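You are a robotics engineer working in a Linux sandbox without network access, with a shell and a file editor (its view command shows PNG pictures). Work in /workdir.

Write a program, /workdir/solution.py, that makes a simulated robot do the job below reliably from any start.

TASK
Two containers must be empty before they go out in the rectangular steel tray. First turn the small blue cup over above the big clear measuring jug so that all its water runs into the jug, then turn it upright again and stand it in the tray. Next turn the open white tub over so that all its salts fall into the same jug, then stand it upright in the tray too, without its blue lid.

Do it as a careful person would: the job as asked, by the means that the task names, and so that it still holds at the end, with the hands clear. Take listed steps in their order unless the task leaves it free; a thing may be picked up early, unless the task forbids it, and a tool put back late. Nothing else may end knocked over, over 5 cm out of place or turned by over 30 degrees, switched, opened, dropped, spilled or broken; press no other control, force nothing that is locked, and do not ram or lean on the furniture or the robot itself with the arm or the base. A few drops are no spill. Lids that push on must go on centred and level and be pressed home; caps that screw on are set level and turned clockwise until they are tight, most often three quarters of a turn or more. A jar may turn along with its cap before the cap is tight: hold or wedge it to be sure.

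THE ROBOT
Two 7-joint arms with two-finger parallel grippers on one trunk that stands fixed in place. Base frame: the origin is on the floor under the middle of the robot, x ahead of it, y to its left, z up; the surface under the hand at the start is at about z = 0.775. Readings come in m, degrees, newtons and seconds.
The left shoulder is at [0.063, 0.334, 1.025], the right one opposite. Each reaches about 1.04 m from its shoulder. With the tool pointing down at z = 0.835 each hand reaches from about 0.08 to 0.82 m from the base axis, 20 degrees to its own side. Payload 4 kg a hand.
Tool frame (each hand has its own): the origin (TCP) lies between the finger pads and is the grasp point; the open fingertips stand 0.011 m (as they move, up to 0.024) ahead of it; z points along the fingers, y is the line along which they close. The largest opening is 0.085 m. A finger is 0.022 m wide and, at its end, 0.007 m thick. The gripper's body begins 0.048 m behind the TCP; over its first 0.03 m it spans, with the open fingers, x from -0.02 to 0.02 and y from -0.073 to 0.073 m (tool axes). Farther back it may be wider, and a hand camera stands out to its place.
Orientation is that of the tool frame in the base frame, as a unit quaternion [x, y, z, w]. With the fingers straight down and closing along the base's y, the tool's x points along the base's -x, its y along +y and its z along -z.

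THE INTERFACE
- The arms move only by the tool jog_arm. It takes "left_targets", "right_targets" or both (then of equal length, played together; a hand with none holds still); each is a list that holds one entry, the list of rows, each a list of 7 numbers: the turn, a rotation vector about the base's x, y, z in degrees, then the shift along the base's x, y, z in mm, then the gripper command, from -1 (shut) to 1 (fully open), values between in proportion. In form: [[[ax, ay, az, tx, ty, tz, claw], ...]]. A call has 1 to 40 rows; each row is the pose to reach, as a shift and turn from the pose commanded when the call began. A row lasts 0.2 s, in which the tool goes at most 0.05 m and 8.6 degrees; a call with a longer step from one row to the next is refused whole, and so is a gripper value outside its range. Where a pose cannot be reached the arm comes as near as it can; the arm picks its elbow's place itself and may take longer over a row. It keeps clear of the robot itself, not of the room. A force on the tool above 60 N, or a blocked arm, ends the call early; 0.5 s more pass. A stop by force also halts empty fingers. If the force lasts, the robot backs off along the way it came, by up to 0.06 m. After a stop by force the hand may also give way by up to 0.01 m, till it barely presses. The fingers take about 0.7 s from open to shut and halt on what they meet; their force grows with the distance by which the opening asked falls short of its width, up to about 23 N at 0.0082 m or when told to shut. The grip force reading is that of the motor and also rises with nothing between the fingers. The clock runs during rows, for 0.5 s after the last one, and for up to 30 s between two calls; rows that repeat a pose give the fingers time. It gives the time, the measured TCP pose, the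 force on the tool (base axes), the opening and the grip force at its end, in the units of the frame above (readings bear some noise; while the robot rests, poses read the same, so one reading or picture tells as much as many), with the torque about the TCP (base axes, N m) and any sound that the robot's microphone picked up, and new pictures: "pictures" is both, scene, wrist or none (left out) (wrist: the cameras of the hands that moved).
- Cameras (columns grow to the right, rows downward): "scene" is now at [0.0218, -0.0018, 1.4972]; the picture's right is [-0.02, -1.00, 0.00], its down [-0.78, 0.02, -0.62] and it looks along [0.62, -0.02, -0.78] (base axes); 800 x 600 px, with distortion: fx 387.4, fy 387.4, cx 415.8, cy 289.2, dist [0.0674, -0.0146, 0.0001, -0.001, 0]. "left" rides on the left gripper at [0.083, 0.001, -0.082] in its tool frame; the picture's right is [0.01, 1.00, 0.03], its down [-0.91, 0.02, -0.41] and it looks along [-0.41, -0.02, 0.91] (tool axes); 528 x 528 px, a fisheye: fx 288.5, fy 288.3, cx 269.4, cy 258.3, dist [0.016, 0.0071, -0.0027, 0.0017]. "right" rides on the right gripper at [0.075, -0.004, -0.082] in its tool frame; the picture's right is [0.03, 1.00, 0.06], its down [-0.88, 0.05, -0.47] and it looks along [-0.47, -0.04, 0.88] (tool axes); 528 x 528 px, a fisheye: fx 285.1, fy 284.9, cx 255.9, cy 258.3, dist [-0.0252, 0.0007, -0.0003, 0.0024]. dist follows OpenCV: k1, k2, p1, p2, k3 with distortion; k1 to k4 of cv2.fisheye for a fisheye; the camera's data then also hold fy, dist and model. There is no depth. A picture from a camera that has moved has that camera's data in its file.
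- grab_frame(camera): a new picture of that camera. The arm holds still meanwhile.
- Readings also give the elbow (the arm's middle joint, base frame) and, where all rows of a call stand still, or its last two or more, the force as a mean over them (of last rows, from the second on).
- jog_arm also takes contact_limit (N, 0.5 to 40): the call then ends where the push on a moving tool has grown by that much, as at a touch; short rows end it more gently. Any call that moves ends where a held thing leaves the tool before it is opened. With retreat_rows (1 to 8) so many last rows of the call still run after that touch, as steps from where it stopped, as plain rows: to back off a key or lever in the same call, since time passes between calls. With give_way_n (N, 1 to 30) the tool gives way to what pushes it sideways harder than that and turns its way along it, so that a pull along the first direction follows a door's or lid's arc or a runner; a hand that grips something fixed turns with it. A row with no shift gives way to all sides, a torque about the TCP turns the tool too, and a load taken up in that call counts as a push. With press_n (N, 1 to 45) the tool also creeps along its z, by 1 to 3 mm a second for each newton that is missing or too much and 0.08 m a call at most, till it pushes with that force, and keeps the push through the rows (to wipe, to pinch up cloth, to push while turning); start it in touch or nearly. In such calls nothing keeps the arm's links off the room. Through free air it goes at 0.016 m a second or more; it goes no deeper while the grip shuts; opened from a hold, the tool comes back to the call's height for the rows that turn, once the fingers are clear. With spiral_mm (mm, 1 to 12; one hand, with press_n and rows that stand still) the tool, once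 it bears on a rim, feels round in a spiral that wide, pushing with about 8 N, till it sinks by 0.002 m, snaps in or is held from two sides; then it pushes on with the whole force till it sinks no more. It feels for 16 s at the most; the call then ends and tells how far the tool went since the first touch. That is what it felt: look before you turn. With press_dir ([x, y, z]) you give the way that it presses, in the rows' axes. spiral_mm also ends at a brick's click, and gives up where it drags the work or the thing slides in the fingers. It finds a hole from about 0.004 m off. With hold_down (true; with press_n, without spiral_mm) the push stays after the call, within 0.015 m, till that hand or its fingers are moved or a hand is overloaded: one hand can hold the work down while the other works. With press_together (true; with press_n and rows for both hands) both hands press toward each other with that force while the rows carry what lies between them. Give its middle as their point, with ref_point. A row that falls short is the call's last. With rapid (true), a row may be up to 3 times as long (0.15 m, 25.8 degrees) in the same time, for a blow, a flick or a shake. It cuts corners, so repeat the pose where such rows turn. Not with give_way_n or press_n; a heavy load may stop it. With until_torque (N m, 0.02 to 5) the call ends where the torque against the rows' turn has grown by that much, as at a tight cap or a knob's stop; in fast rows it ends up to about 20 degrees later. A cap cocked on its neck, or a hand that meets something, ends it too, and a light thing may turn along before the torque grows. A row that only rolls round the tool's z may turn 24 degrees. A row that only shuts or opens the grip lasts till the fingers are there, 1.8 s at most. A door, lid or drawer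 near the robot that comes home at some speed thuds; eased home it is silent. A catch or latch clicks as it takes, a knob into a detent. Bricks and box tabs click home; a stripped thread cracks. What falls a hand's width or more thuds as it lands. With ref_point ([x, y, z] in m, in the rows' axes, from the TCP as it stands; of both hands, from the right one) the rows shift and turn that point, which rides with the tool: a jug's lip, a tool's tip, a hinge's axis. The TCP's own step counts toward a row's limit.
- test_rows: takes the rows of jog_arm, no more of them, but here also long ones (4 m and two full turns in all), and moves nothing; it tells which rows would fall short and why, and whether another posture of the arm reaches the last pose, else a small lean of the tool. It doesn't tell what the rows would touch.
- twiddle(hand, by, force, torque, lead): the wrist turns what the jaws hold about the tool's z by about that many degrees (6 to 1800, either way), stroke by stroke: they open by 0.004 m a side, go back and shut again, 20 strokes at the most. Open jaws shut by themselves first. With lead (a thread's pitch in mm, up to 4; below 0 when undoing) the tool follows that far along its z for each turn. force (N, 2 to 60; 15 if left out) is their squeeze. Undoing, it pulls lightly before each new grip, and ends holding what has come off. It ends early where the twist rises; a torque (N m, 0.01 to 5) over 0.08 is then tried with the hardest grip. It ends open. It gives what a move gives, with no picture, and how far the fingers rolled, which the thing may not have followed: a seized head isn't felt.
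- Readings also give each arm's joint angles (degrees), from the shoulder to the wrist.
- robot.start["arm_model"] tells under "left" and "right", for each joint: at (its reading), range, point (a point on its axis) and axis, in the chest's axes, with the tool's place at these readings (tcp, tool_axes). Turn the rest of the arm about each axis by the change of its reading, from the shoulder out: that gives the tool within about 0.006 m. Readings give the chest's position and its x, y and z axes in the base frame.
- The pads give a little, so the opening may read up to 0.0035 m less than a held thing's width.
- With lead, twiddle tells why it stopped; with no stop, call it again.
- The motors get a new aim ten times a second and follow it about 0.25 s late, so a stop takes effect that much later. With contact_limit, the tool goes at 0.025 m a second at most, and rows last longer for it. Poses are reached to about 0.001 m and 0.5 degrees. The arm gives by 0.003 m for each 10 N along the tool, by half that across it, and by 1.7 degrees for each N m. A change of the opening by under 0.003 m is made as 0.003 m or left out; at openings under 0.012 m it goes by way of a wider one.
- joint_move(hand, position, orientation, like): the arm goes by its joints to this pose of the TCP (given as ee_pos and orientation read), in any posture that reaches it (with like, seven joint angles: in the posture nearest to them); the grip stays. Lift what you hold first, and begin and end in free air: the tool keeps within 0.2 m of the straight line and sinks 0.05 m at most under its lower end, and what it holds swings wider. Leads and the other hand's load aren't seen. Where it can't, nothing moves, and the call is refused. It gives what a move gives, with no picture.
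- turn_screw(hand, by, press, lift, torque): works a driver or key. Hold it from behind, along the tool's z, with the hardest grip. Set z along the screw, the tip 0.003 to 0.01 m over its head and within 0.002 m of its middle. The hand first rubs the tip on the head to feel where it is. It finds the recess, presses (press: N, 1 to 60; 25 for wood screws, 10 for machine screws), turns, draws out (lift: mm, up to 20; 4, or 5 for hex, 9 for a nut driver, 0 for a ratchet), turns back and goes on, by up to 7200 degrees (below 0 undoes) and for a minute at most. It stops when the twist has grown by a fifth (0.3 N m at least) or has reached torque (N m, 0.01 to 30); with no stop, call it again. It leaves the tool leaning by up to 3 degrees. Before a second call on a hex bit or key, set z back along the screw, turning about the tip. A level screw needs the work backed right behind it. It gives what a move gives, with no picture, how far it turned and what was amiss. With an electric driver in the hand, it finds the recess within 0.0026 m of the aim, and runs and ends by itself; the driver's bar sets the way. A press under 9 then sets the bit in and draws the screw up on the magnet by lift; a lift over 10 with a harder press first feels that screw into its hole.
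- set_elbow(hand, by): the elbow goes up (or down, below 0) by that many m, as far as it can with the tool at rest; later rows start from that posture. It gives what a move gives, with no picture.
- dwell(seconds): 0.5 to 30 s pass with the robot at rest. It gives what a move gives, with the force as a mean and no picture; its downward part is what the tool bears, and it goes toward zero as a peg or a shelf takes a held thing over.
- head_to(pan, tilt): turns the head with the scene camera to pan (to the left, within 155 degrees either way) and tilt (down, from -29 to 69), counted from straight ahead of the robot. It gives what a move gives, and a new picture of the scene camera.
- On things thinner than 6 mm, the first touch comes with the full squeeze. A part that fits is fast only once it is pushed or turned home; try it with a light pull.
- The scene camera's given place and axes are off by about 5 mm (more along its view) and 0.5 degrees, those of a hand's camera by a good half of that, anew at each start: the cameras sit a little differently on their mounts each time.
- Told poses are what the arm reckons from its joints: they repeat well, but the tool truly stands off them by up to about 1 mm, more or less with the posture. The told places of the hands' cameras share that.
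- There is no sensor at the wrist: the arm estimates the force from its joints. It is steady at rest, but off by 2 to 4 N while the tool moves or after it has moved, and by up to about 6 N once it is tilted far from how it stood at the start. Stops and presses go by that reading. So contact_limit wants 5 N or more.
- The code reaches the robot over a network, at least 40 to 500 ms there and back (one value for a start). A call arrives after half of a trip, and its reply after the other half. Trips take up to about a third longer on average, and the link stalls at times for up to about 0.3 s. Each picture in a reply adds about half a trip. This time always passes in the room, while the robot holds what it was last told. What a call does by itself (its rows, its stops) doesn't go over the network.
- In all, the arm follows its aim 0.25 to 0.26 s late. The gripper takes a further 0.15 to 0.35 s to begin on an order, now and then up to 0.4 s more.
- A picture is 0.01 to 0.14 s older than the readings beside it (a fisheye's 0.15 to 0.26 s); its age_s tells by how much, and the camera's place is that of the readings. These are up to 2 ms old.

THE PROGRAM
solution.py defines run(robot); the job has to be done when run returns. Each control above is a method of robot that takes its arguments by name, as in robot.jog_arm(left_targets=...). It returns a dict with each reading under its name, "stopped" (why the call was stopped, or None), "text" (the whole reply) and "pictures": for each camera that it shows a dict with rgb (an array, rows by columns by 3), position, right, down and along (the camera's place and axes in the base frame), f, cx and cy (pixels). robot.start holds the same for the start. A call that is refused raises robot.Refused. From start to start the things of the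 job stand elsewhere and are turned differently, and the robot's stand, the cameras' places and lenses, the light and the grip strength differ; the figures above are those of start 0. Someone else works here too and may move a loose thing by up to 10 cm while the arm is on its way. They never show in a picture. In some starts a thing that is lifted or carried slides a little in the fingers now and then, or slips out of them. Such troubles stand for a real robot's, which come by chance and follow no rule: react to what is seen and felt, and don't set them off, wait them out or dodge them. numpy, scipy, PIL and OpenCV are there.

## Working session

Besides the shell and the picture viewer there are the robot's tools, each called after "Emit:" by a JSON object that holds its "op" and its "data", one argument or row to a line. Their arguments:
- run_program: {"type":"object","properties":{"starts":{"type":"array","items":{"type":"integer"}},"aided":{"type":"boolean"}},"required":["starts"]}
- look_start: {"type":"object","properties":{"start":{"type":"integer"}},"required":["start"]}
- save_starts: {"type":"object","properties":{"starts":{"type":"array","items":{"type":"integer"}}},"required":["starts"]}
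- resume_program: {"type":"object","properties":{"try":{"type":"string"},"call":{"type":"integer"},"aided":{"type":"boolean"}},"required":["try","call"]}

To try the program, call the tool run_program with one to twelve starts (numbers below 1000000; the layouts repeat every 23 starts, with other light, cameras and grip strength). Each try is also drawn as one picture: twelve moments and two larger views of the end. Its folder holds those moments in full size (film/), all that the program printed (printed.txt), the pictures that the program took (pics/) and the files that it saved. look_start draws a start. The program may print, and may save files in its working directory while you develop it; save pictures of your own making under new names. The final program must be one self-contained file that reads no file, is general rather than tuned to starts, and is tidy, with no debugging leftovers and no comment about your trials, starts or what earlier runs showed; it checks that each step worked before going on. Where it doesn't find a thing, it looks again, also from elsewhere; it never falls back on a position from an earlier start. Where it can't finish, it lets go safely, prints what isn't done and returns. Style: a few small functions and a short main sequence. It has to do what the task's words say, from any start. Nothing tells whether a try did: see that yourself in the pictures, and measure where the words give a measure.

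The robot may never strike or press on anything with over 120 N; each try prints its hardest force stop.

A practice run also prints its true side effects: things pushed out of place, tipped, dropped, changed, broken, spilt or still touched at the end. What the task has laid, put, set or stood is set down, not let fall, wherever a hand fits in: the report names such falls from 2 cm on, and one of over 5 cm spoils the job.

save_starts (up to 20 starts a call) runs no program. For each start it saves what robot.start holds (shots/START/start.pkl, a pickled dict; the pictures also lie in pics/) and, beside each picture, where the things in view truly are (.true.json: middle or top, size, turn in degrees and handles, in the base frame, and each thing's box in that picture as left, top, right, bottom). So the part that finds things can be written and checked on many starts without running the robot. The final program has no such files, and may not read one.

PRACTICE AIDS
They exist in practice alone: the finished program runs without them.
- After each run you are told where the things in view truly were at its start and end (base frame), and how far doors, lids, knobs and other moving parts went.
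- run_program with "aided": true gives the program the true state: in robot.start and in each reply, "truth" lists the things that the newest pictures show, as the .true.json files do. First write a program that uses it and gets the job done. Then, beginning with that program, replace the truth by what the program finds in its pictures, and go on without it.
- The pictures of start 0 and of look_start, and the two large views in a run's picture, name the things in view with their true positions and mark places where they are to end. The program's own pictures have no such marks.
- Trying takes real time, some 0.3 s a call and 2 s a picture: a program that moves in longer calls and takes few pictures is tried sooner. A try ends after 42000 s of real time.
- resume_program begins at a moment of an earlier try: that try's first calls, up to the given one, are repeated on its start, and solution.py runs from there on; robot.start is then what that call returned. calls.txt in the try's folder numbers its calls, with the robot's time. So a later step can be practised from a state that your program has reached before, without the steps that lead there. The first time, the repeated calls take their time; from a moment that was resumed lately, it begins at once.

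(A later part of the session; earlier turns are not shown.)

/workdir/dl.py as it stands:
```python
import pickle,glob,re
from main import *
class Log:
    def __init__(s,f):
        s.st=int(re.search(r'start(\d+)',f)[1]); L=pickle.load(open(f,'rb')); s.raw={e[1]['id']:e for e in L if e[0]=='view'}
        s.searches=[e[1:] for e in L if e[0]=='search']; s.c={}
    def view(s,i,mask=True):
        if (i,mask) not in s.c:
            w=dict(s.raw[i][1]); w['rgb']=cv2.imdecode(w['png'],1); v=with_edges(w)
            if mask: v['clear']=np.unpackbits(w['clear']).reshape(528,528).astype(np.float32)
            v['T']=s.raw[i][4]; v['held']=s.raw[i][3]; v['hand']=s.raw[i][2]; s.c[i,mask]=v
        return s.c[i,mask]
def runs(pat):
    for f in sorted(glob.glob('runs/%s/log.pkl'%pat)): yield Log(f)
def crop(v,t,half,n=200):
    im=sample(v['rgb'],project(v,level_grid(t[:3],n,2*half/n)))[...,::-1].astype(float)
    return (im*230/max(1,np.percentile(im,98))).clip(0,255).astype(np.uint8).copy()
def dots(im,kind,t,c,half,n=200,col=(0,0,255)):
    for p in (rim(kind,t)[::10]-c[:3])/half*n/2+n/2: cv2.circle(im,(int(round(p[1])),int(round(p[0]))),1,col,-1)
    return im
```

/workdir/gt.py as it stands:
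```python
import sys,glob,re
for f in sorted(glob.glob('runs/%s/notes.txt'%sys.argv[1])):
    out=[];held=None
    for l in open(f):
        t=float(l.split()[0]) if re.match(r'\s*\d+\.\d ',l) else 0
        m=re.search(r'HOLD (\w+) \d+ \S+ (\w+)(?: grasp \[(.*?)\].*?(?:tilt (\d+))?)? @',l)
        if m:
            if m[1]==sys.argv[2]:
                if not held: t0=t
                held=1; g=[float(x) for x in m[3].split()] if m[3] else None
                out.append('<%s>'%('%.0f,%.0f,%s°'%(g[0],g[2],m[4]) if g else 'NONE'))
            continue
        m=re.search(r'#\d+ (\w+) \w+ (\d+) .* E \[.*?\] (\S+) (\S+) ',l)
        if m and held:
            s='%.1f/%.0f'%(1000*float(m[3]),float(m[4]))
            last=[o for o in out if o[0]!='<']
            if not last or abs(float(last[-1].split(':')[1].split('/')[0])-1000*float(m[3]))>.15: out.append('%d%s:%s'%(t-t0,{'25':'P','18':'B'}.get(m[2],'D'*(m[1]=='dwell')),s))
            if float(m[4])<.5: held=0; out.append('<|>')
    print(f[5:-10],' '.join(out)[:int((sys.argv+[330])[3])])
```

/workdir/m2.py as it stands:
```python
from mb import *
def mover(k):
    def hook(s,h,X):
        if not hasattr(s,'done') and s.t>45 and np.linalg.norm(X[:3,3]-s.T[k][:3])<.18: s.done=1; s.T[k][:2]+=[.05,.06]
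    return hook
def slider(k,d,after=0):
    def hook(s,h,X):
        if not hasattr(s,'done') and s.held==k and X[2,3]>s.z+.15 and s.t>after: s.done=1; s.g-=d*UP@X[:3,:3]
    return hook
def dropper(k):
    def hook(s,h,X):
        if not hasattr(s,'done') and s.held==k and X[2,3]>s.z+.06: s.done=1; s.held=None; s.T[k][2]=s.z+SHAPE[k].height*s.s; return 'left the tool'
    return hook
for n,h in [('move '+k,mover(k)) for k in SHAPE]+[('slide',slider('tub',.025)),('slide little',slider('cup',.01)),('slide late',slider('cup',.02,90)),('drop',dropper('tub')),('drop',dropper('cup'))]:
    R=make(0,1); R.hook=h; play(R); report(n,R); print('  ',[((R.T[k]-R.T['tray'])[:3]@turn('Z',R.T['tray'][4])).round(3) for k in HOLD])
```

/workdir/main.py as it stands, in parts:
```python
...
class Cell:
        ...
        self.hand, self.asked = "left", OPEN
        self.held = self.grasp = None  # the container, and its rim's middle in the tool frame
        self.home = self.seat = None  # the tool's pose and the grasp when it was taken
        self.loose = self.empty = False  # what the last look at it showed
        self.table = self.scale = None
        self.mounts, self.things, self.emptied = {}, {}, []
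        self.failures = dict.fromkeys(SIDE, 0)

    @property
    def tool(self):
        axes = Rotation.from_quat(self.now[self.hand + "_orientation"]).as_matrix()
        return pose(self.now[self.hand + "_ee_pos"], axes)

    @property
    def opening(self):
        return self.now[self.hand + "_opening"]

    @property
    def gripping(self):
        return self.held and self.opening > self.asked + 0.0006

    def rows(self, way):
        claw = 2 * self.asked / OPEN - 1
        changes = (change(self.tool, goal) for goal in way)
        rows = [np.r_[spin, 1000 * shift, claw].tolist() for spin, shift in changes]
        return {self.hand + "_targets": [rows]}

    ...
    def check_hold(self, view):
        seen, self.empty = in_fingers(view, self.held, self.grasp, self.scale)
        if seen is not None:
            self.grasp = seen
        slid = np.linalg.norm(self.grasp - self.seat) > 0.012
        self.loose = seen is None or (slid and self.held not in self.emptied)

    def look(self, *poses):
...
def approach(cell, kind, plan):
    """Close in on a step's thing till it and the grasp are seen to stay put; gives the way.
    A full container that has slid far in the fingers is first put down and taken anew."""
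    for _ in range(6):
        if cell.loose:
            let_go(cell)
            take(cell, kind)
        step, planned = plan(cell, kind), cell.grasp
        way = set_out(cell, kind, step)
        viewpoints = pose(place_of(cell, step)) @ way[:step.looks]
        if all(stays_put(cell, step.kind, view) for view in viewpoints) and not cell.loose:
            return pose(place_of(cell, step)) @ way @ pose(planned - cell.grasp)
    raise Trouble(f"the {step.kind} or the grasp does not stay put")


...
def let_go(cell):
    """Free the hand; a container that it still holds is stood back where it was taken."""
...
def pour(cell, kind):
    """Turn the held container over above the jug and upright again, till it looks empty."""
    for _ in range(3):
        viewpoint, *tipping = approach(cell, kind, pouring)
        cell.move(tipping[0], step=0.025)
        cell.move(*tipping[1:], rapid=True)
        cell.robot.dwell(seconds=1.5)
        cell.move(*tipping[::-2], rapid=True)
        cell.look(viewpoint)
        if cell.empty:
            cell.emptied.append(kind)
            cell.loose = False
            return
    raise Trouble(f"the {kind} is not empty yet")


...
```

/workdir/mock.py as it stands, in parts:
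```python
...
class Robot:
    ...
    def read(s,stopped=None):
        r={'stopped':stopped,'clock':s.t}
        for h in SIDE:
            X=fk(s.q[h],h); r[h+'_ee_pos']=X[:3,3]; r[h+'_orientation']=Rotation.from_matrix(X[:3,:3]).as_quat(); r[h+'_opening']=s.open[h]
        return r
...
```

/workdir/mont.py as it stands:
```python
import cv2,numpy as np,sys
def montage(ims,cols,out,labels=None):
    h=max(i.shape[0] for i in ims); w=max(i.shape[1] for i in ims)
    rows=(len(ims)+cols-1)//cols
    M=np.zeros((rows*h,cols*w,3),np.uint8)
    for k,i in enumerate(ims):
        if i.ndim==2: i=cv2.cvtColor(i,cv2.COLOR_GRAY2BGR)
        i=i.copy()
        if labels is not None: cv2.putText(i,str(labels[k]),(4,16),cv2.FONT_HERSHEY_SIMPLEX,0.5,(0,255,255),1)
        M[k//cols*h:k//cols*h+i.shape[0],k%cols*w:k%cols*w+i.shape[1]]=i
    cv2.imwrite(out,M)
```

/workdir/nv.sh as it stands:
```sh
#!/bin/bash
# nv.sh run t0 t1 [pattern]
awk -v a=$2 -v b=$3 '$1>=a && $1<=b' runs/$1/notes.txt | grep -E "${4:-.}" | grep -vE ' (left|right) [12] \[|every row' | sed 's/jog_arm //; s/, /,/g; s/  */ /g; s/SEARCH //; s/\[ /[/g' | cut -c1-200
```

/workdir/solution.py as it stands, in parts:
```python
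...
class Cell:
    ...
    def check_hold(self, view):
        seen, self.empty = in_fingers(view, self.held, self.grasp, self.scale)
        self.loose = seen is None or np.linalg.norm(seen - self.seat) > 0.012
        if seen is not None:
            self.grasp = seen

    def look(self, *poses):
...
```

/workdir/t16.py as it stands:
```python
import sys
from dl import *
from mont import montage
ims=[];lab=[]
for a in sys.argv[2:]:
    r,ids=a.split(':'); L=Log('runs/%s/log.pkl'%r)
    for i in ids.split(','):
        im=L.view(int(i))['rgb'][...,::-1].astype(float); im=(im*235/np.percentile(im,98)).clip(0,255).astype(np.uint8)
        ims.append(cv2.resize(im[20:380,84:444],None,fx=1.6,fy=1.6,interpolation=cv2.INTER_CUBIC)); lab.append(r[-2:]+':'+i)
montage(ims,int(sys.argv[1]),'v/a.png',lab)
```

```bash
cd /workdir && export OMP_NUM_THREADS=1 && python - <<'E'
s=open('main.py').read()
def rep(a,b):
    global s
    assert s.count(a)==1,a
    s=s.replace(a,b)
rep('''        if seen is not None:
            self.grasp = seen
        slid = np.linalg.norm(self.grasp - self.seat) > 0.012
        self.loose = seen is None or (slid and self.held not in self.emptied)
''','''        self.loose = seen is None or np.linalg.norm(seen - self.seat) > 0.012
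        if seen is not None:
            self.grasp = seen
''')
rep('''            cell.emptied.append(kind)
            cell.loose = False
''','''            cell.emptied.append(kind)
''')
rep('''        if cell.loose:
            let_go(cell)''','''        if cell.may_spill:
            let_go(cell)''')
rep("for view in viewpoints) and not cell.loose:","for view in viewpoints) and not cell.may_spill:")
rep('''    def rows(self''','''    @property
    def may_spill(self):
        return self.loose and self.held not in self.emptied

    def rows(self''')
open('main.py','w').write(s)
s=open('mock.py').read()
s=s.replace("r[h+'_opening']=s.open[h]","r[h+'_opening']=s.open[h]; r[h+'_grip_force']=15")
open('mock.py','w').write(s)
E
(python mb.py 0 2 > v/mb.txt 2>&1 &) ; python m2.py 2>&1 | cut -c1-60 | grep -v array; sleep 45; cat v/mb.txt; awk 'length>99' main.py; cat main.py devlog.py > solution.py; cp main.py main_v4.py
```

```text
move cup ll t194 fail0 short0 lim {} elbow z1.25 y-0.41..0.4
move tub ll t193 fail0 short0 lim {} elbow z1.26 y-0.41..0.4
move jug ll t191 fail0 short0 lim {} elbow z1.26 y-0.41..0.4
Attempt 1 ended: the cup does not stand in the tray
move tray ll t292 fail0 short0 lim {6: 7} elbow z1.26 y-0.41
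slide ll t216 fail0 short0 lim {} elbow z1.26 y-0.41..0.44 j
slide little ll t176 fail0 short0 lim {} elbow z1.26 y-0.41.
slide late ll t176 fail0 short0 lim {} elbow z1.26 y-0.41..0
Attempt 1 ended: left the tool
drop ll t199 fail0 short0 lim {} elbow z1.26 y-0.41..0.44 ju
Attempt 1 ended: left the tool
drop ll t199 fail0 short0 lim {} elbow z1.26 y-0.41..0.44 ju
```

Emit:
{"op": "run_program", "data": {
  "starts": [90,94,97,102,103,104,105,106,107,108,109,110],
  "aided": true
}}

```text
start 90: the program ran to its end; ended at 182 s after 109 calls; force stops 0; side effects: none; picture: runs/020_start90/film.png
truly, at the start (base frame, m): blue dosing cup middle [0.433, -0.304, 0.694], turned -102.0 degrees; measuring jug middle [0.558, 0.003, 0.742], turned 85.0 degrees; dressing tray top [0.577, 0.322, 0.678], turned -114.0 degrees; salts tub middle [0.548, -0.16, 0.701], turned 65.0 degrees
truly, at the end (base frame, m): blue dosing cup middle [0.559, 0.281, 0.697], turned -84.0 degrees; measuring jug middle [0.558, 0.003, 0.742], turned 85.0 degrees; dressing tray top [0.576, 0.323, 0.678], turned -114.0 degrees; salts tub middle [0.588, 0.351, 0.703], turned 70.0 degrees; dressing tray middle [0.576, 0.323, 0.693], turned -114.0 degrees; steel gallipot middle [0.731, 0.261, 0.691], turned -135.0 degrees; Sunday lid middle [0.761, 0.166, 0.697], turned to -0.0 degrees (shut 0.0, open 125.0); Saturday lid middle [0.774, 0.145, 0.697], turned to -0.0 degrees (shut 0.0, open 125.0)
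truly, parts that move: Sunday lid turns from 0 (shut) to 125 (open) degrees: -0 at the start, -0 to -0 on the way, -0 at the end; Saturday lid turns from 0 (shut) to 125 (open) degrees: -0 at the start, -0 to -0 on the way, -0 at the end; Friday lid turns from 0 (shut) to 125 (open) degrees: -0 at the start, -0 to -0 on the way, -0 at the end; Thursday lid turns from 0 (shut) to 125 (open) degrees: -0 at the start, -0 to -0 on the way, -0 at the end; Wednesday lid turns from 0 (shut) to 125 (open) degrees: -0 at the start, -0 to -0 on the way, -0 at the end; Tuesday lid turns from 0 (shut) to 125 (open) degrees: -0 at the start, -0 to -0 on the way, -0 at the end; Monday lid turns from 0 (shut) to 125 (open) degrees: -0 at the start, -0 to -0 on the way, -0 at the end; thermometer key slides from 0 (shut) to 2 (open) mm: -0 at the start, -0 to -0 on the way, -0 at the end

start 94: the program ran to its end; ended at 231 s after 135 calls; force stops 0; side effects: none; picture: runs/020_start94/film.png
truly, at the start (base frame, m): blue dosing cup middle [0.641, -0.059, 0.794], turned -167.0 degrees; measuring jug middle [0.75, 0.086, 0.848], turned 114.0 degrees; dressing tray top [0.604, 0.427, 0.775], turned -142.0 degrees; salts tub middle [0.58, -0.395, 0.801], turned -164.0 degrees
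truly, at the end (base frame, m): blue dosing cup middle [0.562, 0.396, 0.797], turned -155.0 degrees; measuring jug middle [0.75, 0.086, 0.848], turned 114.0 degrees; dressing tray top [0.604, 0.427, 0.775], turned -142.0 degrees; salts tub middle [0.632, 0.448, 0.804], turned -166.0 degrees; dressing tray middle [0.604, 0.427, 0.792], turned -142.0 degrees; teaspoon middle [0.8, 0.541, 0.779], turned -84.0 degrees; steel gallipot middle [0.775, 0.34, 0.79], turned -147.0 degrees
truly, parts that move: Sunday lid turns from 0 (shut) to 125 (open) degrees: -0 at the start, -0 to -0 on the way, -0 at the end; Saturday lid turns from 0 (shut) to 125 (open) degrees: -0 at the start, -0 to -0 on the way, -0 at the end; Friday lid turns from 0 (shut) to 125 (open) degrees: -0 at the start, -0 to -0 on the way, -0 at the end; Thursday lid turns from 0 (shut) to 125 (open) degrees: -0 at the start, -0 to -0 on the way, -0 at the end; Wednesday lid turns from 0 (shut) to 125 (open) degrees: -0 at the start, -0 to -0 on the way, -0 at the end; Tuesday lid turns from 0 (shut) to 125 (open) degrees: -0 at the start, -0 to -0 on the way, -0 at the end; Monday lid turns from 0 (shut) to 125 (open) degrees: -0 at the start, -0 to -0 on the way, -0 at the end

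start 97: the program ran to its end; ended at 177 s after 106 calls; force stops 0; side effects: none; picture: runs/020_start97/film.png
truly, at the start (base frame, m): blue dosing cup middle [0.277, -0.02, 0.808], turned 8.0 degrees; measuring jug middle [0.536, 0.046, 0.863], turned 155.0 degrees; dressing tray top [0.309, 0.434, 0.789], turned -62.0 degrees; salts tub middle [0.279, -0.193, 0.816], turned 60.0 degrees; dressing tray middle [0.309, 0.434, 0.807], turned -62.0 degrees; Sunday lid middle [0.473, 0.218, 0.812], turned to -0.0 degrees (shut 0.0, open 125.0); Saturday lid middle [0.5, 0.223, 0.812], turned to -0.0 degrees (shut 0.0, open 125.0); steel gallipot middle [0.52, 0.329, 0.805], turned 170.0 degrees; Friday lid middle [0.527, 0.229, 0.812], turned to -0.0 degrees (shut 0.0, open 125.0); Thursday lid middle [0.555, 0.235, 0.812], turned to -0.0 degrees (shut 0.0, open 125.0)
truly, at the end (base frame, m): blue dosing cup middle [0.333, 0.393, 0.812], turned 59.0 degrees; measuring jug middle [0.536, 0.046, 0.863], turned 155.0 degrees; dressing tray top [0.309, 0.434, 0.789], turned -62.0 degrees; salts tub middle [0.294, 0.452, 0.819], turned 85.0 degrees; dressing tray middle [0.309, 0.434, 0.807], turned -62.0 degrees; teaspoon middle [0.511, 0.509, 0.793], turned -64.0 degrees; digital thermometer middle [0.559, 0.604, 0.793], turned 173.0 degrees
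truly, parts that move: Sunday lid turns from 0 (shut) to 125 (open) degrees: -0 at the start, -0 to -0 on the way, -0 at the end; Saturday lid turns from 0 (shut) to 125 (open) degrees: -0 at the start, -0 to -0 on the way, -0 at the end; Friday lid turns from 0 (shut) to 125 (open) degrees: -0 at the start, -0 to -0 on the way, -0 at the end; Thursday lid turns from 0 (shut) to 125 (open) degrees: -0 at the start, -0 to -0 on the way, -0 at the end; Wednesday lid turns from 0 (shut) to 125 (open) degrees: -0 at the start, -0 to -0 on the way, -0 at the end; Tuesday lid turns from 0 (shut) to 125 (open) degrees: -0 at the start, -0 to -0 on the way, -0 at the end; Monday lid turns from 0 (shut) to 125 (open) degrees: -0 at the start, -0 to -0 on the way, -0 at the end; tweezer arm turns from 0 (shut) to 2 (open) degrees: -0 at the start, -0 to -0 on the way, -0 at the end

start 102: the program ran to its end; ended at 200 s after 107 calls; force stops 0; side effects: none; picture: runs/020_start102/film.png
truly, at the start (base frame, m): blue dosing cup middle [0.762, -0.333, 0.721], turned 113.0 degrees; measuring jug middle [0.688, 0.091, 0.77], turned 7.0 degrees; dressing tray top [0.602, 0.352, 0.703], turned 96.0 degrees; salts tub middle [0.714, -0.152, 0.727], turned -72.0 degrees
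truly, at the end (base frame, m): blue dosing cup middle [0.606, 0.307, 0.723], turned 143.0 degrees; measuring jug middle [0.688, 0.091, 0.77], turned 7.0 degrees; dressing tray top [0.601, 0.352, 0.703], turned 96.0 degrees; salts tub middle [0.597, 0.386, 0.73], turned -66.0 degrees; dressing tray middle [0.601, 0.352, 0.719], turned 96.0 degrees
truly, parts that move: Sunday lid turns from 0 (shut) to 125 (open) degrees: -0 at the start, -0 to -0 on the way, -0 at the end; Saturday lid turns from 0 (shut) to 125 (open) degrees: -0 at the start, -0 to -0 on the way, -0 at the end; Friday lid turns from 0 (shut) to 125 (open) degrees: -0 at the start, -0 to -0 on the way, -0 at the end; Thursday lid turns from 0 (shut) to 125 (open) degrees: -0 at the start, -0 to -0 on the way, -0 at the end; Wednesday lid turns from 0 (shut) to 125 (open) degrees: -0 at the start, -0 to -0 on the way, -0 at the end; Tuesday lid turns from 0 (shut) to 125 (open) degrees: -0 at the start, -0 to -0 on the way, -0 at the end; Monday lid turns from 0 (shut) to 125 (open) degrees: -0 at the start, -0 to -0 on the way, -0 at the end

start 103: the program ran to its end; ended at 196 s after 107 calls; force stops 0; side effects: none; picture: runs/020_start103/film.png
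truly, at the start (base frame, m): blue dosing cup middle [0.733, -0.348, 0.727], turned -136.0 degrees; measuring jug middle [0.899, -0.054, 0.777], turned 48.0 degrees; dressing tray top [0.605, 0.31, 0.71], turned 113.0 degrees; salts tub middle [0.634, -0.109, 0.734], turned 49.0 degrees
truly, at the end (base frame, m): blue dosing cup middle [0.624, 0.264, 0.73], turned -88.0 degrees; measuring jug middle [0.899, -0.054, 0.777], turned 48.0 degrees; dressing tray top [0.605, 0.309, 0.71], turned 113.0 degrees; salts tub middle [0.592, 0.338, 0.737], turned 61.0 degrees; dressing tray middle [0.605, 0.309, 0.726], turned 113.0 degrees
truly, parts that move: Sunday lid turns from 0 (shut) to 125 (open) degrees: -0 at the start, -0 to -0 on the way, -0 at the end; Saturday lid turns from 0 (shut) to 125 (open) degrees: -0 at the start, -0 to -0 on the way, -0 at the end; Friday lid turns from 0 (shut) to 125 (open) degrees: -0 at the start, -0 to -0 on the way, -0 at the end; Thursday lid turns from 0 (shut) to 125 (open) degrees: -0 at the start, -0 to -0 on the way, -0 at the end; Wednesday lid turns from 0 (shut) to 125 (open) degrees: -0 at the start, -0 to -0 on the way, -0 at the end; Tuesday lid turns from 0 (shut) to 125 (open) degrees: -0 at the start, -0 to -0 on the way, -0 at the end; Monday lid turns from 0 (shut) to 125 (open) degrees: -0 at the start, -0 to -0 on the way, -0 at the end; thermometer key slides from 0 (shut) to 2 (open) mm: -0 at the start, -0 to -0 on the way, -0 at the end

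start 104: the program ran to its end; ended at 228 s after 119 calls; force stops 0; side effects: none; picture: runs/020_start104/film.png
truly, at the start (base frame, m): blue dosing cup middle [0.518, -0.187, 0.78], turned 102.0 degrees; measuring jug middle [0.585, 0.045, 0.833], turned -54.0 degrees; dressing tray top [0.359, 0.196, 0.762], turned -127.0 degrees; salts tub middle [0.258, -0.172, 0.787], turned -131.0 degrees; dressing tray middle [0.359, 0.196, 0.779], turned -127.0 degrees
truly, at the end (base frame, m): blue dosing cup middle [0.389, 0.226, 0.783], turned 116.0 degrees; measuring jug middle [0.585, 0.045, 0.833], turned -54.0 degrees; dressing tray top [0.363, 0.195, 0.762], turned -129.0 degrees; salts tub middle [0.34, 0.163, 0.79], turned -102.0 degrees; dressing tray middle [0.363, 0.195, 0.779], turned -129.0 degrees; steel gallipot middle [0.506, 0.316, 0.776], turned 165.0 degrees; Sunday lid middle [0.565, 0.205, 0.783], turned to -0.0 degrees (shut 0.0, open 125.0); Saturday lid middle [0.59, 0.194, 0.783], turned to -0.0 degrees (shut 0.0, open 125.0); teaspoon middle [0.557, 0.491, 0.765], turned -131.0 degrees; Friday lid middle [0.615, 0.184, 0.783], turned to -0.0 degrees (shut 0.0, open 125.0); Thursday lid middle [0.639, 0.174, 0.783], turned to -0.0 degrees (shut 0.0, open 125.0); pill box middle [0.639, 0.173, 0.769], turned 157.0 degrees
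truly, parts that move: Tuesday lid turns from 0 (shut) to 125 (open) degrees: -0 at the start, -0 to -0 on the way, -0 at the end; Friday lid turns from 0 (shut) to 125 (open) degrees: -0 at the start, -0 to -0 on the way, -0 at the end; Saturday lid turns from 0 (shut) to 125 (open) degrees: -0 at the start, -0 to -0 on the way, -0 at the end; Thursday lid turns from 0 (shut) to 125 (open) degrees: -0 at the start, -0 to -0 on the way, -0 at the end; Sunday lid turns from 0 (shut) to 125 (open) degrees: -0 at the start, -0 to -0 on the way, -0 at the end; Wednesday lid turns from 0 (shut) to 125 (open) degrees: -0 at the start, -0 to -0 on the way, -0 at the end; Monday lid turns from 0 (shut) to 125 (open) degrees: -0 at the start, -0 to -0 on the way, -0 at the end; tweezer arm turns from 0 (shut) to 2 (open) degrees: -0 at the start, -0 to -0 on the way, -0 at the end

start 105: the program ran to its end; ended at 188 s after 110 calls; force stops 0; side effects: none; picture: runs/020_start105/film.png
truly, at the start (base frame, m): blue dosing cup middle [0.349, -0.298, 0.768], turned 173.0 degrees; measuring jug middle [0.463, -0.25, 0.821], turned 87.0 degrees; dressing tray top [0.411, 0.292, 0.75], turned -152.0 degrees; salts tub middle [0.261, -0.24, 0.776], turned 106.0 degrees
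truly, at the end (base frame, m): blue dosing cup middle [0.367, 0.269, 0.772], turned -168.0 degrees; measuring jug middle [0.463, -0.25, 0.821], turned 87.0 degrees; dressing tray top [0.411, 0.292, 0.75], turned -152.0 degrees; salts tub middle [0.442, 0.307, 0.779], turned 130.0 degrees; dressing tray middle [0.411, 0.292, 0.767], turned -152.0 degrees; teaspoon middle [0.627, 0.441, 0.754], turned -94.0 degrees; steel gallipot middle [0.621, 0.302, 0.765], turned 146.0 degrees
truly, parts that move: Friday lid turns from 0 (shut) to 125 (open) degrees: -0 at the start, -0 to -0 on the way, -0 at the end; Saturday lid turns from 0 (shut) to 125 (open) degrees: -0 at the start, -0 to -0 on the way, -0 at the end; Thursday lid turns from 0 (shut) to 125 (open) degrees: -0 at the start, -0 to -0 on the way, -0 at the end; Sunday lid turns from 0 (shut) to 125 (open) degrees: -0 at the start, -0 to -0 on the way, -0 at the end; Wednesday lid turns from 0 (shut) to 125 (open) degrees: -0 at the start, -0 to -0 on the way, -0 at the end; Tuesday lid turns from 0 (shut) to 125 (open) degrees: -0 at the start, -0 to -0 on the way, -0 at the end; Monday lid turns from 0 (shut) to 125 (open) degrees: -0 at the start, -0 to -0 on the way, -0 at the end; tweezer arm turns from 0 (shut) to 2 (open) degrees: -0 at the start, -0 to -0 on the way, -0 at the end

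start 106: the program ran to its end; ended at 181 s after 111 calls; force stops 0; side effects: none; picture: runs/020_start106/film.png
truly, at the start (base frame, m): blue dosing cup middle [0.684, -0.287, 0.709], turned -25.0 degrees; measuring jug middle [0.69, -0.077, 0.756], turned -18.0 degrees; dressing tray top [0.77, 0.3, 0.692], turned -98.0 degrees; salts tub middle [0.589, -0.287, 0.715], turned -83.0 degrees
truly, at the end (base frame, m): blue dosing cup middle [0.766, 0.255, 0.711], turned -61.0 degrees; measuring jug middle [0.69, -0.077, 0.756], turned -18.0 degrees; dressing tray top [0.771, 0.299, 0.692], turned -97.0 degrees; salts tub middle [0.775, 0.331, 0.718], turned -53.0 degrees; dressing tray middle [0.771, 0.299, 0.708], turned -97.0 degrees
truly, parts that move: Sunday lid turns from 0 (shut) to 125 (open) degrees: -0 at the start, -0 to -0 on the way, -0 at the end; Saturday lid turns from 0 (shut) to 125 (open) degrees: -0 at the start, -0 to -0 on the way, -0 at the end; Friday lid turns from 0 (shut) to 125 (open) degrees: -0 at the start, -0 to -0 on the way, -0 at the end; Thursday lid turns from 0 (shut) to 125 (open) degrees: -0 at the start, -0 to -0 on the way, -0 at the end; Wednesday lid turns from 0 (shut) to 125 (open) degrees: -0 at the start, -0 to -0 on the way, -0 at the end; Tuesday lid turns from 0 (shut) to 125 (open) degrees: -0 at the start, -0 to -0 on the way, -0 at the end; Monday lid turns from 0 (shut) to 125 (open) degrees: -0 at the start, -0 to -0 on the way, -0 at the end

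start 107: the program ran to its end; ended at 226 s after 109 calls; force stops 0; side effects: none; picture: runs/020_start107/film.png
truly, at the start (base frame, m): blue dosing cup middle [0.469, -0.35, 0.793], turned -142.0 degrees; measuring jug middle [0.566, -0.001, 0.847], turned -72.0 degrees; dressing tray top [0.62, 0.379, 0.774], turned -75.0 degrees; salts tub middle [0.737, -0.222, 0.8], turned -172.0 degrees
truly, at the end (base frame, m): blue dosing cup middle [0.635, 0.331, 0.796], turned -100.0 degrees; measuring jug middle [0.566, -0.001, 0.847], turned -72.0 degrees; dressing tray top [0.62, 0.379, 0.774], turned -75.0 degrees; salts tub middle [0.611, 0.414, 0.803], turned -149.0 degrees; dressing tray middle [0.62, 0.379, 0.792], turned -75.0 degrees; steel gallipot middle [0.805, 0.199, 0.79], turned 158.0 degrees; teaspoon middle [0.864, 0.396, 0.778], turned -96.0 degrees
truly, parts that move: Sunday lid turns from 0 (shut) to 125 (open) degrees: -0 at the start, -0 to -0 on the way, -0 at the end; Saturday lid turns from 0 (shut) to 125 (open) degrees: -0 at the start, -0 to -0 on the way, -0 at the end; Friday lid turns from 0 (shut) to 125 (open) degrees: -0 at the start, -0 to -0 on the way, -0 at the end; Thursday lid turns from 0 (shut) to 125 (open) degrees: -0 at the start, -0 to -0 on the way, -0 at the end; Wednesday lid turns from 0 (shut) to 125 (open) degrees: -0 at the start, -0 to -0 on the way, -0 at the end; thermometer key slides from 0 (shut) to 2 (open) mm: -0 at the start, -0 to -0 on the way, -0 at the end; Monday lid turns from 0 (shut) to 125 (open) degrees: -0 at the start, -0 to -0 on the way, -0 at the end; Tuesday lid turns from 0 (shut) to 125 (open) degrees: -0 at the start, -0 to -0 on the way, -0 at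 the end

start 108: the program ran to its end; ended at 180 s after 115 calls; force stops 0; side effects: spilled 7 ml or g; something was spilt; picture: runs/020_start108/film.png
truly, at the start (base frame, m): blue dosing cup middle [0.44, -0.353, 0.727], turned -138.0 degrees; measuring jug middle [0.511, -0.132, 0.776], turned -98.0 degrees; dressing tray top [0.428, 0.208, 0.709], turned 87.0 degrees; salts tub middle [0.274, -0.401, 0.733], turned -16.0 degrees; Sunday lid middle [0.659, 0.114, 0.73], turned to -0.0 degrees (shut 0.0, open 125.0); steel gallipot middle [0.548, 0.161, 0.723], turned 116.0 degrees; Saturday lid middle [0.674, 0.095, 0.73], turned to -0.0 degrees (shut 0.0, open 125.0); Friday lid middle [0.69, 0.075, 0.73], turned to -0.0 degrees (shut 0.0, open 125.0); Thursday lid middle [0.705, 0.055, 0.73], turned to -0.0 degrees (shut 0.0, open 125.0); Wednesday lid middle [0.721, 0.035, 0.73], turned to -0.0 degrees (shut 0.0, open 125.0); Tuesday lid middle [0.736, 0.015, 0.73], turned to -0.0 degrees (shut 0.0, open 125.0); pill box middle [0.704, 0.054, 0.717], turned 128.0 degrees
truly, at the end (base frame, m): blue dosing cup middle [0.427, 0.163, 0.73], turned -162.0 degrees; measuring jug middle [0.511, -0.132, 0.776], turned -98.0 degrees; dressing tray top [0.428, 0.208, 0.709], turned 87.0 degrees; salts tub middle [0.428, 0.235, 0.736], turned -17.0 degrees; teaspoon middle [0.554, 0.397, 0.713], turned -66.0 degrees; dressing tray middle [0.428, 0.208, 0.726], turned 87.0 degrees; lid middle [0.823, 0.329, 0.831], turned -76.0 degrees; steel gallipot middle [0.548, 0.161, 0.723], turned 116.0 degrees; vitamin capsule middle [0.691, 0.285, 0.716], turned -145.0 degrees; capsule dish middle [0.7, 0.275, 0.716], turned 153.0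 degrees; vitamin capsule middle [0.702, 0.262, 0.716], turned 139.0 degrees; vitamin capsule middle [0.715, 0.282, 0.716], turned 158.0 degrees
truly, parts that move: Sunday lid turns from 0 (shut) to 125 (open) degrees: -0 at the start, -0 to -0 on the way, -0 at the end; Saturday lid turns from 0 (shut) to 125 (open) degrees: -0 at the start, -0 to -0 on the way, -0 at the end; Friday lid turns from 0 (shut) to 125 (open) degrees: -0 at the start, -0 to -0 on the way, -0 at the end; Thursday lid turns from 0 (shut) to 125 (open) degrees: -0 at the start, -0 to -0 on the way, -0 at the end; Wednesday lid turns from 0 (shut) to 125 (open) degrees: -0 at the start, -0 to -0 on the way, -0 at the end; Tuesday lid turns from 0 (shut) to 125 (open) degrees: -0 at the start, -0 to -0 on the way, -0 at the end; Monday lid turns from 0 (shut) to 125 (open) degrees: -0 at the start, -0 to -0 on the way, -0 at the end; tweezer arm turns from 0 (shut) to 2 (open) degrees: -0 at the start, -0 to -0 on the way, -0 at the end

start 109: the program ran to its end; ended at 183 s after 106 calls; force stops 0; side effects: none; picture: runs/020_start109/film.png
truly, at the start (base frame, m): blue dosing cup middle [0.307, -0.322, 0.724], turned -97.0 degrees; measuring jug middle [0.406, -0.033, 0.774], turned -165.0 degrees; dressing tray top [0.339, 0.315, 0.707], turned -76.0 degrees; salts tub middle [0.444, -0.222, 0.731], turned -66.0 degrees
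truly, at the end (base frame, m): blue dosing cup middle [0.351, 0.269, 0.727], turned -74.0 degrees; measuring jug middle [0.406, -0.033, 0.774], turned -165.0 degrees; dressing tray top [0.34, 0.315, 0.707], turned -76.0 degrees; salts tub middle [0.332, 0.348, 0.734], turned -48.0 degrees; dressing tray middle [0.34, 0.315, 0.723], turned -76.0 degrees; teaspoon middle [0.508, 0.364, 0.71], turned -149.0 degrees
truly, parts that move: Friday lid turns from 0 (shut) to 125 (open) degrees: -0 at the start, -0 to -0 on the way, -0 at the end; Thursday lid turns from 0 (shut) to 125 (open) degrees: -0 at the start, -0 to -0 on the way, -0 at the end; Saturday lid turns from 0 (shut) to 125 (open) degrees: -0 at the start, -0 to -0 on the way, -0 at the end; Wednesday lid turns from 0 (shut) to 125 (open) degrees: -0 at the start, -0 to -0 on the way, -0 at the end; Sunday lid turns from 0 (shut) to 125 (open) degrees: -0 at the start, -0 to -0 on the way, -0 at the end; Tuesday lid turns from 0 (shut) to 125 (open) degrees: -0 at the start, -0 to -0 on the way, -0 at the end; Monday lid turns from 0 (shut) to 125 (open) degrees: -0 at the start, -0 to -0 on the way, -0 at the end; hand gel pump bottle pump slides from 0 (shut) to 13 (open) mm: -0 at the start, -0 to -0 on the way, -0 at the end

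start 110: the program ran to its end; ended at 175 s after 106 calls; force stops 0; side effects: none; picture: runs/020_start110/film.png
truly, at the start (base frame, m): blue dosing cup middle [0.297, -0.114, 0.801], turned 121.0 degrees; measuring jug middle [0.448, -0.064, 0.855], turned 95.0 degrees; dressing tray top [0.307, 0.28, 0.782], turned 84.0 degrees; salts tub middle [0.38, -0.332, 0.808], turned 8.0 degrees; dressing tray middle [0.307, 0.28, 0.799], turned 84.0 degrees
truly, at the end (base frame, m): blue dosing cup middle [0.303, 0.229, 0.804], turned 102.0 degrees; measuring jug middle [0.448, -0.064, 0.855], turned 95.0 degrees; dressing tray top [0.308, 0.28, 0.782], turned 84.0 degrees; salts tub middle [0.313, 0.317, 0.811], turned -27.0 degrees; teaspoon middle [0.478, 0.476, 0.786], turned -114.0 degrees; dressing tray middle [0.308, 0.28, 0.799], turned 84.0 degrees; steel gallipot middle [0.527, 0.33, 0.797], turned -170.0 degrees; vitamin capsule middle [0.627, 0.413, 0.789], turned -75.0 degrees; vitamin capsule middle [0.639, 0.438, 0.789], turned -132.0 degrees; capsule dish middle [0.64, 0.419, 0.789], turned -137.0 degrees; vitamin capsule middle [0.655, 0.416, 0.789], turned -151.0 degrees
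truly, parts that move: Sunday lid turns from 0 (shut) to 125 (open) degrees: -0 at the start, -0 to -0 on the way, -0 at the end; Saturday lid turns from 0 (shut) to 125 (open) degrees: -0 at the start, -0 to -0 on the way, -0 at the end; Friday lid turns from 0 (shut) to 125 (open) degrees: -0 at the start, -0 to -0 on the way, -0 at the end; Thursday lid turns from 0 (shut) to 125 (open) degrees: -0 at the start, -0 to -0 on the way, -0 at the end; Wednesday lid turns from 0 (shut) to 125 (open) degrees: -0 at the start, -0 to -0 on the way, -0 at the end; Tuesday lid turns from 0 (shut) to 125 (open) degrees: -0 at the start, -0 to -0 on the way, -0 at the end; Monday lid turns from 0 (shut) to 125 (open) degrees: -0 at the start, -0 to -0 on the way, -0 at the end; tweezer arm turns from 0 (shut) to 2 (open) degrees: -0 at the start, -0 to -0 on the way, -0 at the end
```

```bash
cd /workdir; cat v/mb.txt; python gt.py '020_*' cup 260; python gt.py '020_*' tub 260; python wt.py '020*'; python wt.py '018*'; cat wt.py; ls runs/020_start108 runs/020_start108/film
```

```text
 t178 
020_start102 <10,9,0°> 5:38.5/16 <10,9,0°> <10,8,0°> <10,9,0°> 45:46.4/0 <|>
020_start103 <10,8,0°> 4:39.7/14 <10,8,0°> <10,7,0°> <10,7,0°> 42:46.4/0 <|>
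020_start104 <10,9,0°> 5:41.6/13 <10,9,0°> 17P:40.4/10 24B:39.2/4 26:38.0/12 28:37.6/12 <23,17,11°> <23,17,11°> 47:50.0/0 <|>
020_start105 <11,7,0°> 3:41.6/19 <10,7,1°> <10,7,1°> <10,7,0°> 41:49.6/0 <|>
020_start106 <9,10,0°> 3:37.2/19 <9,10,0°> <9,9,0°> <9,9,0°> 38:45.6/0 <|>
020_start107 <10,9,0°> 7:42.0/18 <9,9,0°> <10,8,0°> <10,8,0°> 48:51.2/0 <|>
020_start108 <10,9,0°> 4B:38.4/12 <13,12,3°> 15P:37.5/10 16:37.2/18 <16,12,6°> <16,12,6°> <16,13,7°> <16,12,7°> <16,12,7°> <16,13,7°> 47:47.3/0 <|>
020_start109 <11,8,0°> 5:37.6/16 <10,7,1°> <11,4,1°> <11,7,30°> 40:46.9/0 <|>
020_start110 <10,7,0°> 4:43.2/24 <11,6,0°> <10,6,0°> <11,7,0°> 39:50.8/0 <|>
020_start90 <10,9,0°> 5:37.1/16 <10,9,0°> <10,9,1°> <10,9,0°> 39:44.8/0 <|>
020_start94 <10,8,0°> 3:42.5/21 <10,8,0°> <10,8,1°> <10,8,0°> 39:51.1/0 <|>
020_start97 <11,10,0°> 4:41.9/13 <13,12,2°> 15P:41.6/11 21B:40.6/9 <19,15,8°> <19,15,8°> 39:50.9/0 <|>
020_start102 <2,17,0°> 4:66.0/29 <2,16,0°> <2,16,0°> <2,17,0°> 43:71.9/0 <|>
020_start103 <2,15,0°> 4:66.9/25 <2,15,0°> <2,15,0°> <2,15,0°> 44:72.8/0 <|>
020_start104 <3,14,0°> 6:71.2/27 <3,14,0°> 26B:70.4/28 28:70.0/28 <0,18,3°> <-0,19,3°> 46:77.2/0 <|>
020_start105 <2,18,0°> 4:72.0/45 <2,17,1°> <2,15,0°> <3,15,1°> 41:76.8/0 <|>
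020_start106 <1,21,0°> 4:64.4/20 <1,21,0°> <1,21,0°> <2,18,0°> 39:70.4/0 <|>
020_start107 <1,15,0°> 5:73.2/40 <2,16,0°> <2,16,0°> <2,15,1°> 46:78.8/0 <|>
020_start108 <2,16,0°> 5:66.1/26 <3,16,0°> <2,15,4°> <2,15,4°> 39:72.5/0 <|>
020_start109 <1,17,0°> 4:68.0/36 <2,15,0°> <3,15,0°> <2,15,30°> 40:72.9/0 <|>
020_start110 <2,15,0°> 4B:74.4/44 <2,15,0°> <2,15,0°> <2,15,0°> 40:79.2/0 <|>
020_start90 <1,17,0°> 3:63.4/26 <1,17,0°> <1,17,0°> <1,16,0°> 38:69.4/0 <|>
020_start94 <2,15,0°> 6:73.7/37 <2,-3,0°> 20:78.7/0 <|> <3,14,0°> 6:73.2/36 <2,14,0°> 24B:72.7/37 <-0,17,1°> <1,14,1°> 44:78.5/0 <|>
020_start97 <4,17,0°> 5:73.0/33 <-1,8,6°> <-2,8,10°> <-3,8,10°> 41:80.0/0 <|>
020_start10 [ 2  3 37 41 42 44 32 34 37 29 30] [32 23  2  2  3  2]
020_start10 [ 2  2 30 47 44 50 35 35 36 32 32] [36 40 39 34 30 27]
020_start10 [ 4  2 34 11  3  4  2  3  2  2  2] [6 2 3 3 3 2]
020_start10 [ 2  4 36 12  2  4  2  3  2  2  3] [25 50 56 31 26 32]
020_start10 [ 2  5 41 58 61 39 47 46 45 40 39] [39 40 40 34 30 28]
020_start10 [ 6  4 41 53 51 56 36 43 41 37 35] [30 36 34 27 27 24]
020_start10 [ 2  7 57 70 72 51 59 58 49 45 36] [38 39 35 29 27 14]
020_start10 [ 2  3 37 65 60 56 51 49 49 45 40] [42 40 36 38 29 28]
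020_start11 [ 2  3 44 76 80 50 61 60 55 51 41] [42 50 44 34 31 18]
020_start90 [ 4 12 36 40 44 28 32 32 31 31 29] [35 29 27 15 22 12]
020_start94 [ 2  2 47 72 68 66 59 57 52 49 38] [21 24 21 19 19 19]
020_start97 [ 3  6 39 28  3  2  3  2  2  3  4] [6 3 3 2 3 3]
018_start10 [ 2  2 31 52 56 59 34 41 48 32 32] [22 25 22 17 16 15]
018_start10 [ 2  3 36 58 61 54 40 47 45 36 35] [36 40 37 37 36 36]
018_start90 [ 4  7 32 40 43 26 30 26 29 28  9] [ 6  2  3  2  2 16]
018_start91 [ 2  2 26 48 49 52 37 34 40 32 30] [30 35 38 22 19 19]
018_start92 [ 2  3 36 55 64 34 37 42 44 33 33] [32 35 40 30 34 33]
018_start93 [ 3  4 36 52 53 30 20  2  2  2  8] [17 20 38 27  2  2]
018_start94 [ 2  4 46 74 64 45 54 52 44 42 34] [46 74 64 51 52 44]
018_start95 [ 4  4 37 36  3  3  2  3  3  2  3] [5 3 2 3 2 2]
018_start96 [ 4 12 38 40 23  2  3  2  2  3  4] [6 2 3 2 2 1]
018_start97 [ 3  4 34 16  3  1  3  2  2  2  3] [34 16  3  2  2  2]
018_start98 [ 3  3 30 38 41 44 32 27 32 28 25] [30 20  2  2  2 19]
018_start99 [ 2  2 37 62 63 57 42 51 48 38 35] [14 12 13 13 14 13]
import sys,glob,numpy as np
for f in sorted(glob.glob('runs/%s/notes.txt'%sys.argv[1])):
    L=[l.split() for l in open(f)]; t=np.array([float(l[0]) for l in L]); w=np.array([float(l[-1][1:]) for l in L])
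    d=[float(l[0]) for l in L if 'dwell' in l]
    if not d: continue
    T=d[0]+np.array([-25,-15,-9,-2,0,6,9,14,22,30,45,60]); W=np.interp(T,t,w)
    T2=d[-1]+np.array([-9,-2,0,6,14,22,30]); W2=np.interp(T2,t,w)
    print(f[5:16],(np.diff(W)/np.diff(T)).round().astype(int),(np.diff(W2)/np.diff(T2)).round().astype(int))
runs/020_start108:
calls.txt
film
film.png
log.pkl
notes.txt
pics
printed.txt
solution.py

runs/020_start108/film:
00_0s.png
01_11s.png
02_24s.png
03_37s.png
04_55s.png
05_71s.png
06_96s.png
07_112s.png
08_132s.png
09_150s.png
10_167s.png
11_180s.png
```

View /workdir/runs/020_start108/film.png

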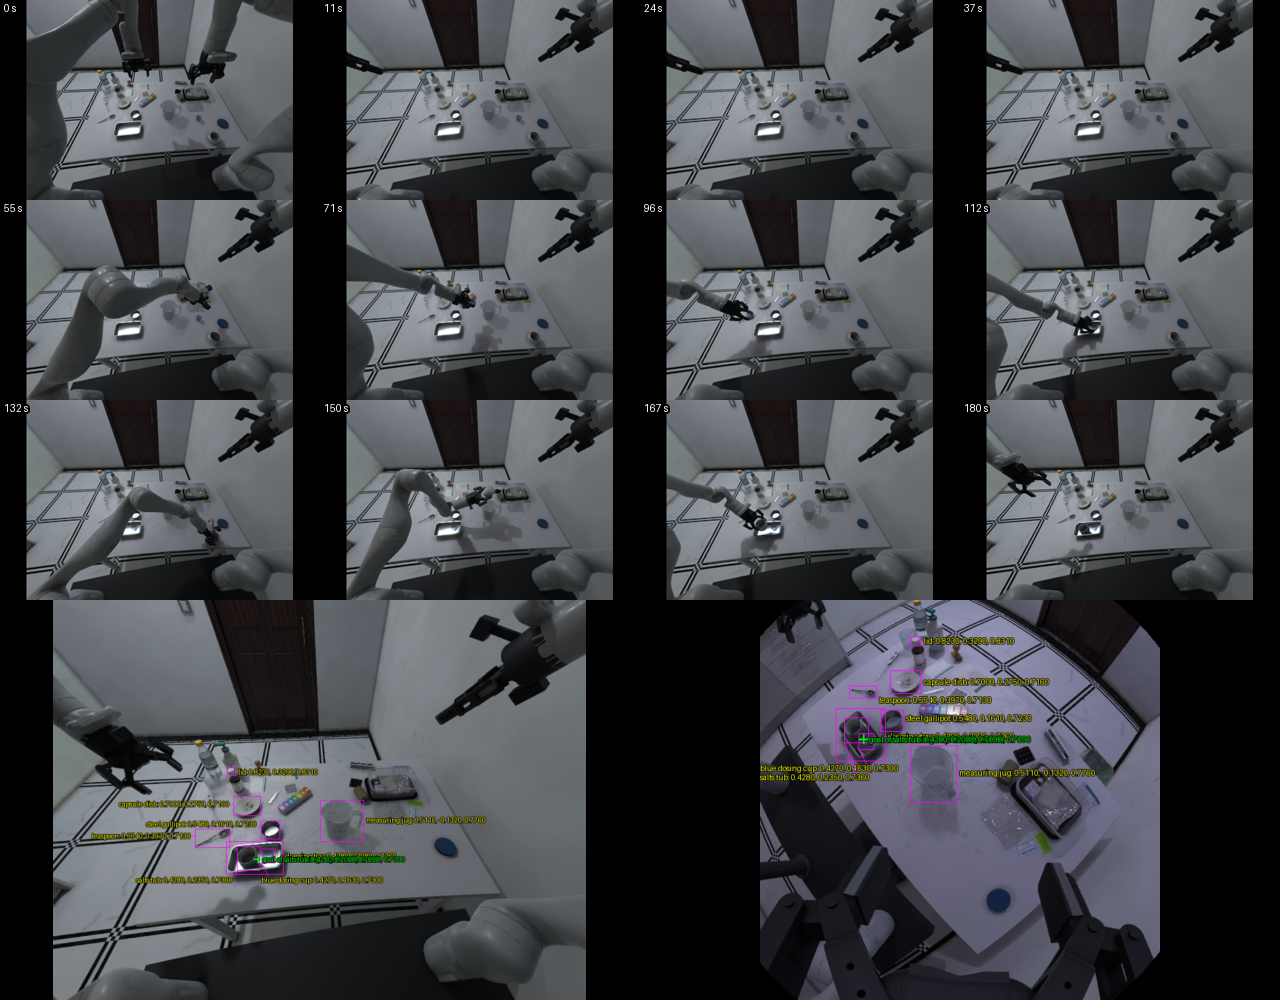

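```bash
cd /workdir && export OMP_NUM_THREADS=1 && ./nv.sh 020_start108 60 200 'HOLD|SEARCH' | cut -c1-120; python t16.py 3 020_start108:14,15,22,26,27,28; ./nv.sh 020_start97 70 110 '#' | awk '{print $1,$2,$4,$9,$10}' | tr '\n' ';'
```

```text
 66.3 HOLD cup 13 0.71/0.00 FULL grasp [9.9 0.1 9.2] err [0.9 0.4 -0.3] tilt 0 @95
 73.0 HOLD cup 14 0.79/0.00 FULL grasp [12.9 -0. 11.5] err [0.5 1.2 -2.2] tilt 3 @121
 73.0 jug [14] 0.11/0.03 [0.515 -0.118 0.845 0.911 0. ] moved [0.3 -1.9 0. ] err [2.3 -0.5 -0.9] tilt 0 @121
 90.4 HOLD cup 15 0.80/0.00 empty grasp [16.2 -0.1 12.2] err [-0.3 -0.9 -5.7] tilt 6 @1081
 97.5 HOLD cup 16 0.78/0.00 empty grasp [16.2 -0.2 12.3] err [-0.5 -0.4 -5.1] tilt 6 @1506
 97.5 tray [16] 0.07/0.06 NONE [0.428 0.202 0.744 0.911 87.108] moved [-2.3 -6.6 0. ] err [-0.2 -5.7 35.1] tilt 0 @1506
 103.9 HOLD cup 17 0.78/0.00 empty grasp [16.2 -0.1 12.8] err [-0.7 -1.3 -4.4] tilt 7 @1889
 103.9 HOLD cup 18 0.79/0.00 empty grasp [16.4 -0.3 12.2] err [-63.8 41.7 50.1] tilt 7 @1889
 103.9 HOLD cup 19 0.77/0.00 empty grasp [16.1 -0.4 12.5] err [73.5 11.4 51.7] tilt 7 @1889
 103.9 HOLD cup 20 0.79/0.00 empty grasp [16.5 -0.4 12.7] err [-1.4 -1.1 -5.6] tilt 7 @1890
 103.9 tray [18,19,20] 0.14/0.08 [0.427 0.207 0.744 0.911 86.897] moved [-3. -2.3 0. ] err [-1. -1.4 35.1] tilt 0 @1890
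 117.0 cup [21] 0.50/0.00 [0.426 0.164 0.75 0.911 0. ] moved [0.2 4. 0. ] err [-1.2 0.6 0.4] tilt 0 @2542
 124.5 tub [22] 0.37/0.04 [0.274 -0.4 0.76 0.911 0. ] moved [-0.8 -1.9 0. ] err [-0.1 0.6 -0. ] tilt 0 @2888
 126.3 tub [23] 0.21/0.05 [0.274 -0.399 0.76 0.911 0. ] moved [0.5 1.2 0. ] err [0.5 1.9 -0. ] tilt 0 @2971
 127.4 tub [24] 0.27/0.05 [0.275 -0.399 0.76 0.911 0. ] moved [0.5 -0.2 0. ] err [1. 1.6 -0. ] tilt 0 @3019
 134.6 HOLD tub 25 0.33/0.00 FULL grasp [2.3 0.2 16.4] err [1. 0.9 0.1] tilt 0 @3309
 142.1 HOLD tub 26 0.37/0.00 FULL grasp [2.8 0.3 15.7] err [-0.2 1.4 -0.3] tilt 0 @3567
 142.1 jug [26] 0.09/0.04 [0.515 -0.119 0.845 0.911 0. ] moved [-0.5 -0.7 0. ] err [1.9 -1.1 -0.9] tilt 0 @3567
 158.0 HOLD tub 27 0.36/0.00 empty grasp [2.1 -0.1 14.6] err [0.3 2.6 -4. ] tilt 4 @4132
 165.0 HOLD tub 28 0.37/0.00 empty grasp [2.2 0.1 14.9] err [0.7 2.4 -2.6] tilt 4 @4348
 165.0 tray [28] 0.19/0.08 [0.427 0.207 0.744 0.911 87.163] moved [-0.2 -0. 0. ] err [-1.2 -1.4 35.1] tilt 0 @4348
 176.9 cup [29] 0.43/0.00 [0.425 0.164 0.75 0.911 0. ] moved [-0.4 0.3 0. ] err [-1.9 0.9 0.4] tilt 0 @4656
 178.1 tub [30] 0.17/0.06 [0.427 0.236 0.764 0.911 0. ] moved [-2. -1.9 0. ] err [-1.3 1.1 0.6] tilt 0 @4679
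71.7 #42 16 0.0419 12.7;72.5 #43 left [0.2,0.29,1.42] 0.0419;75.8 #47 5 0.0419 13.3;82.1 #48 25 0.0416 11.4;84.2 #49 left [0.38,0.3,1.3] 0.0416;88.7 #50 18 0.0406 9.2;90.0 #51 4 0.0406 9.2;94.4 #54 15 0.0406 9.5;96.7 #55 left [0.1,0.52,1.4] 0.0406;100.2 #59 5 0.0406 9.4;104.6 #60 21 0.0406 9.4;107.6 #62 5 0.0509 0.1;109.2 #63 5 0.0848 0.1;
```

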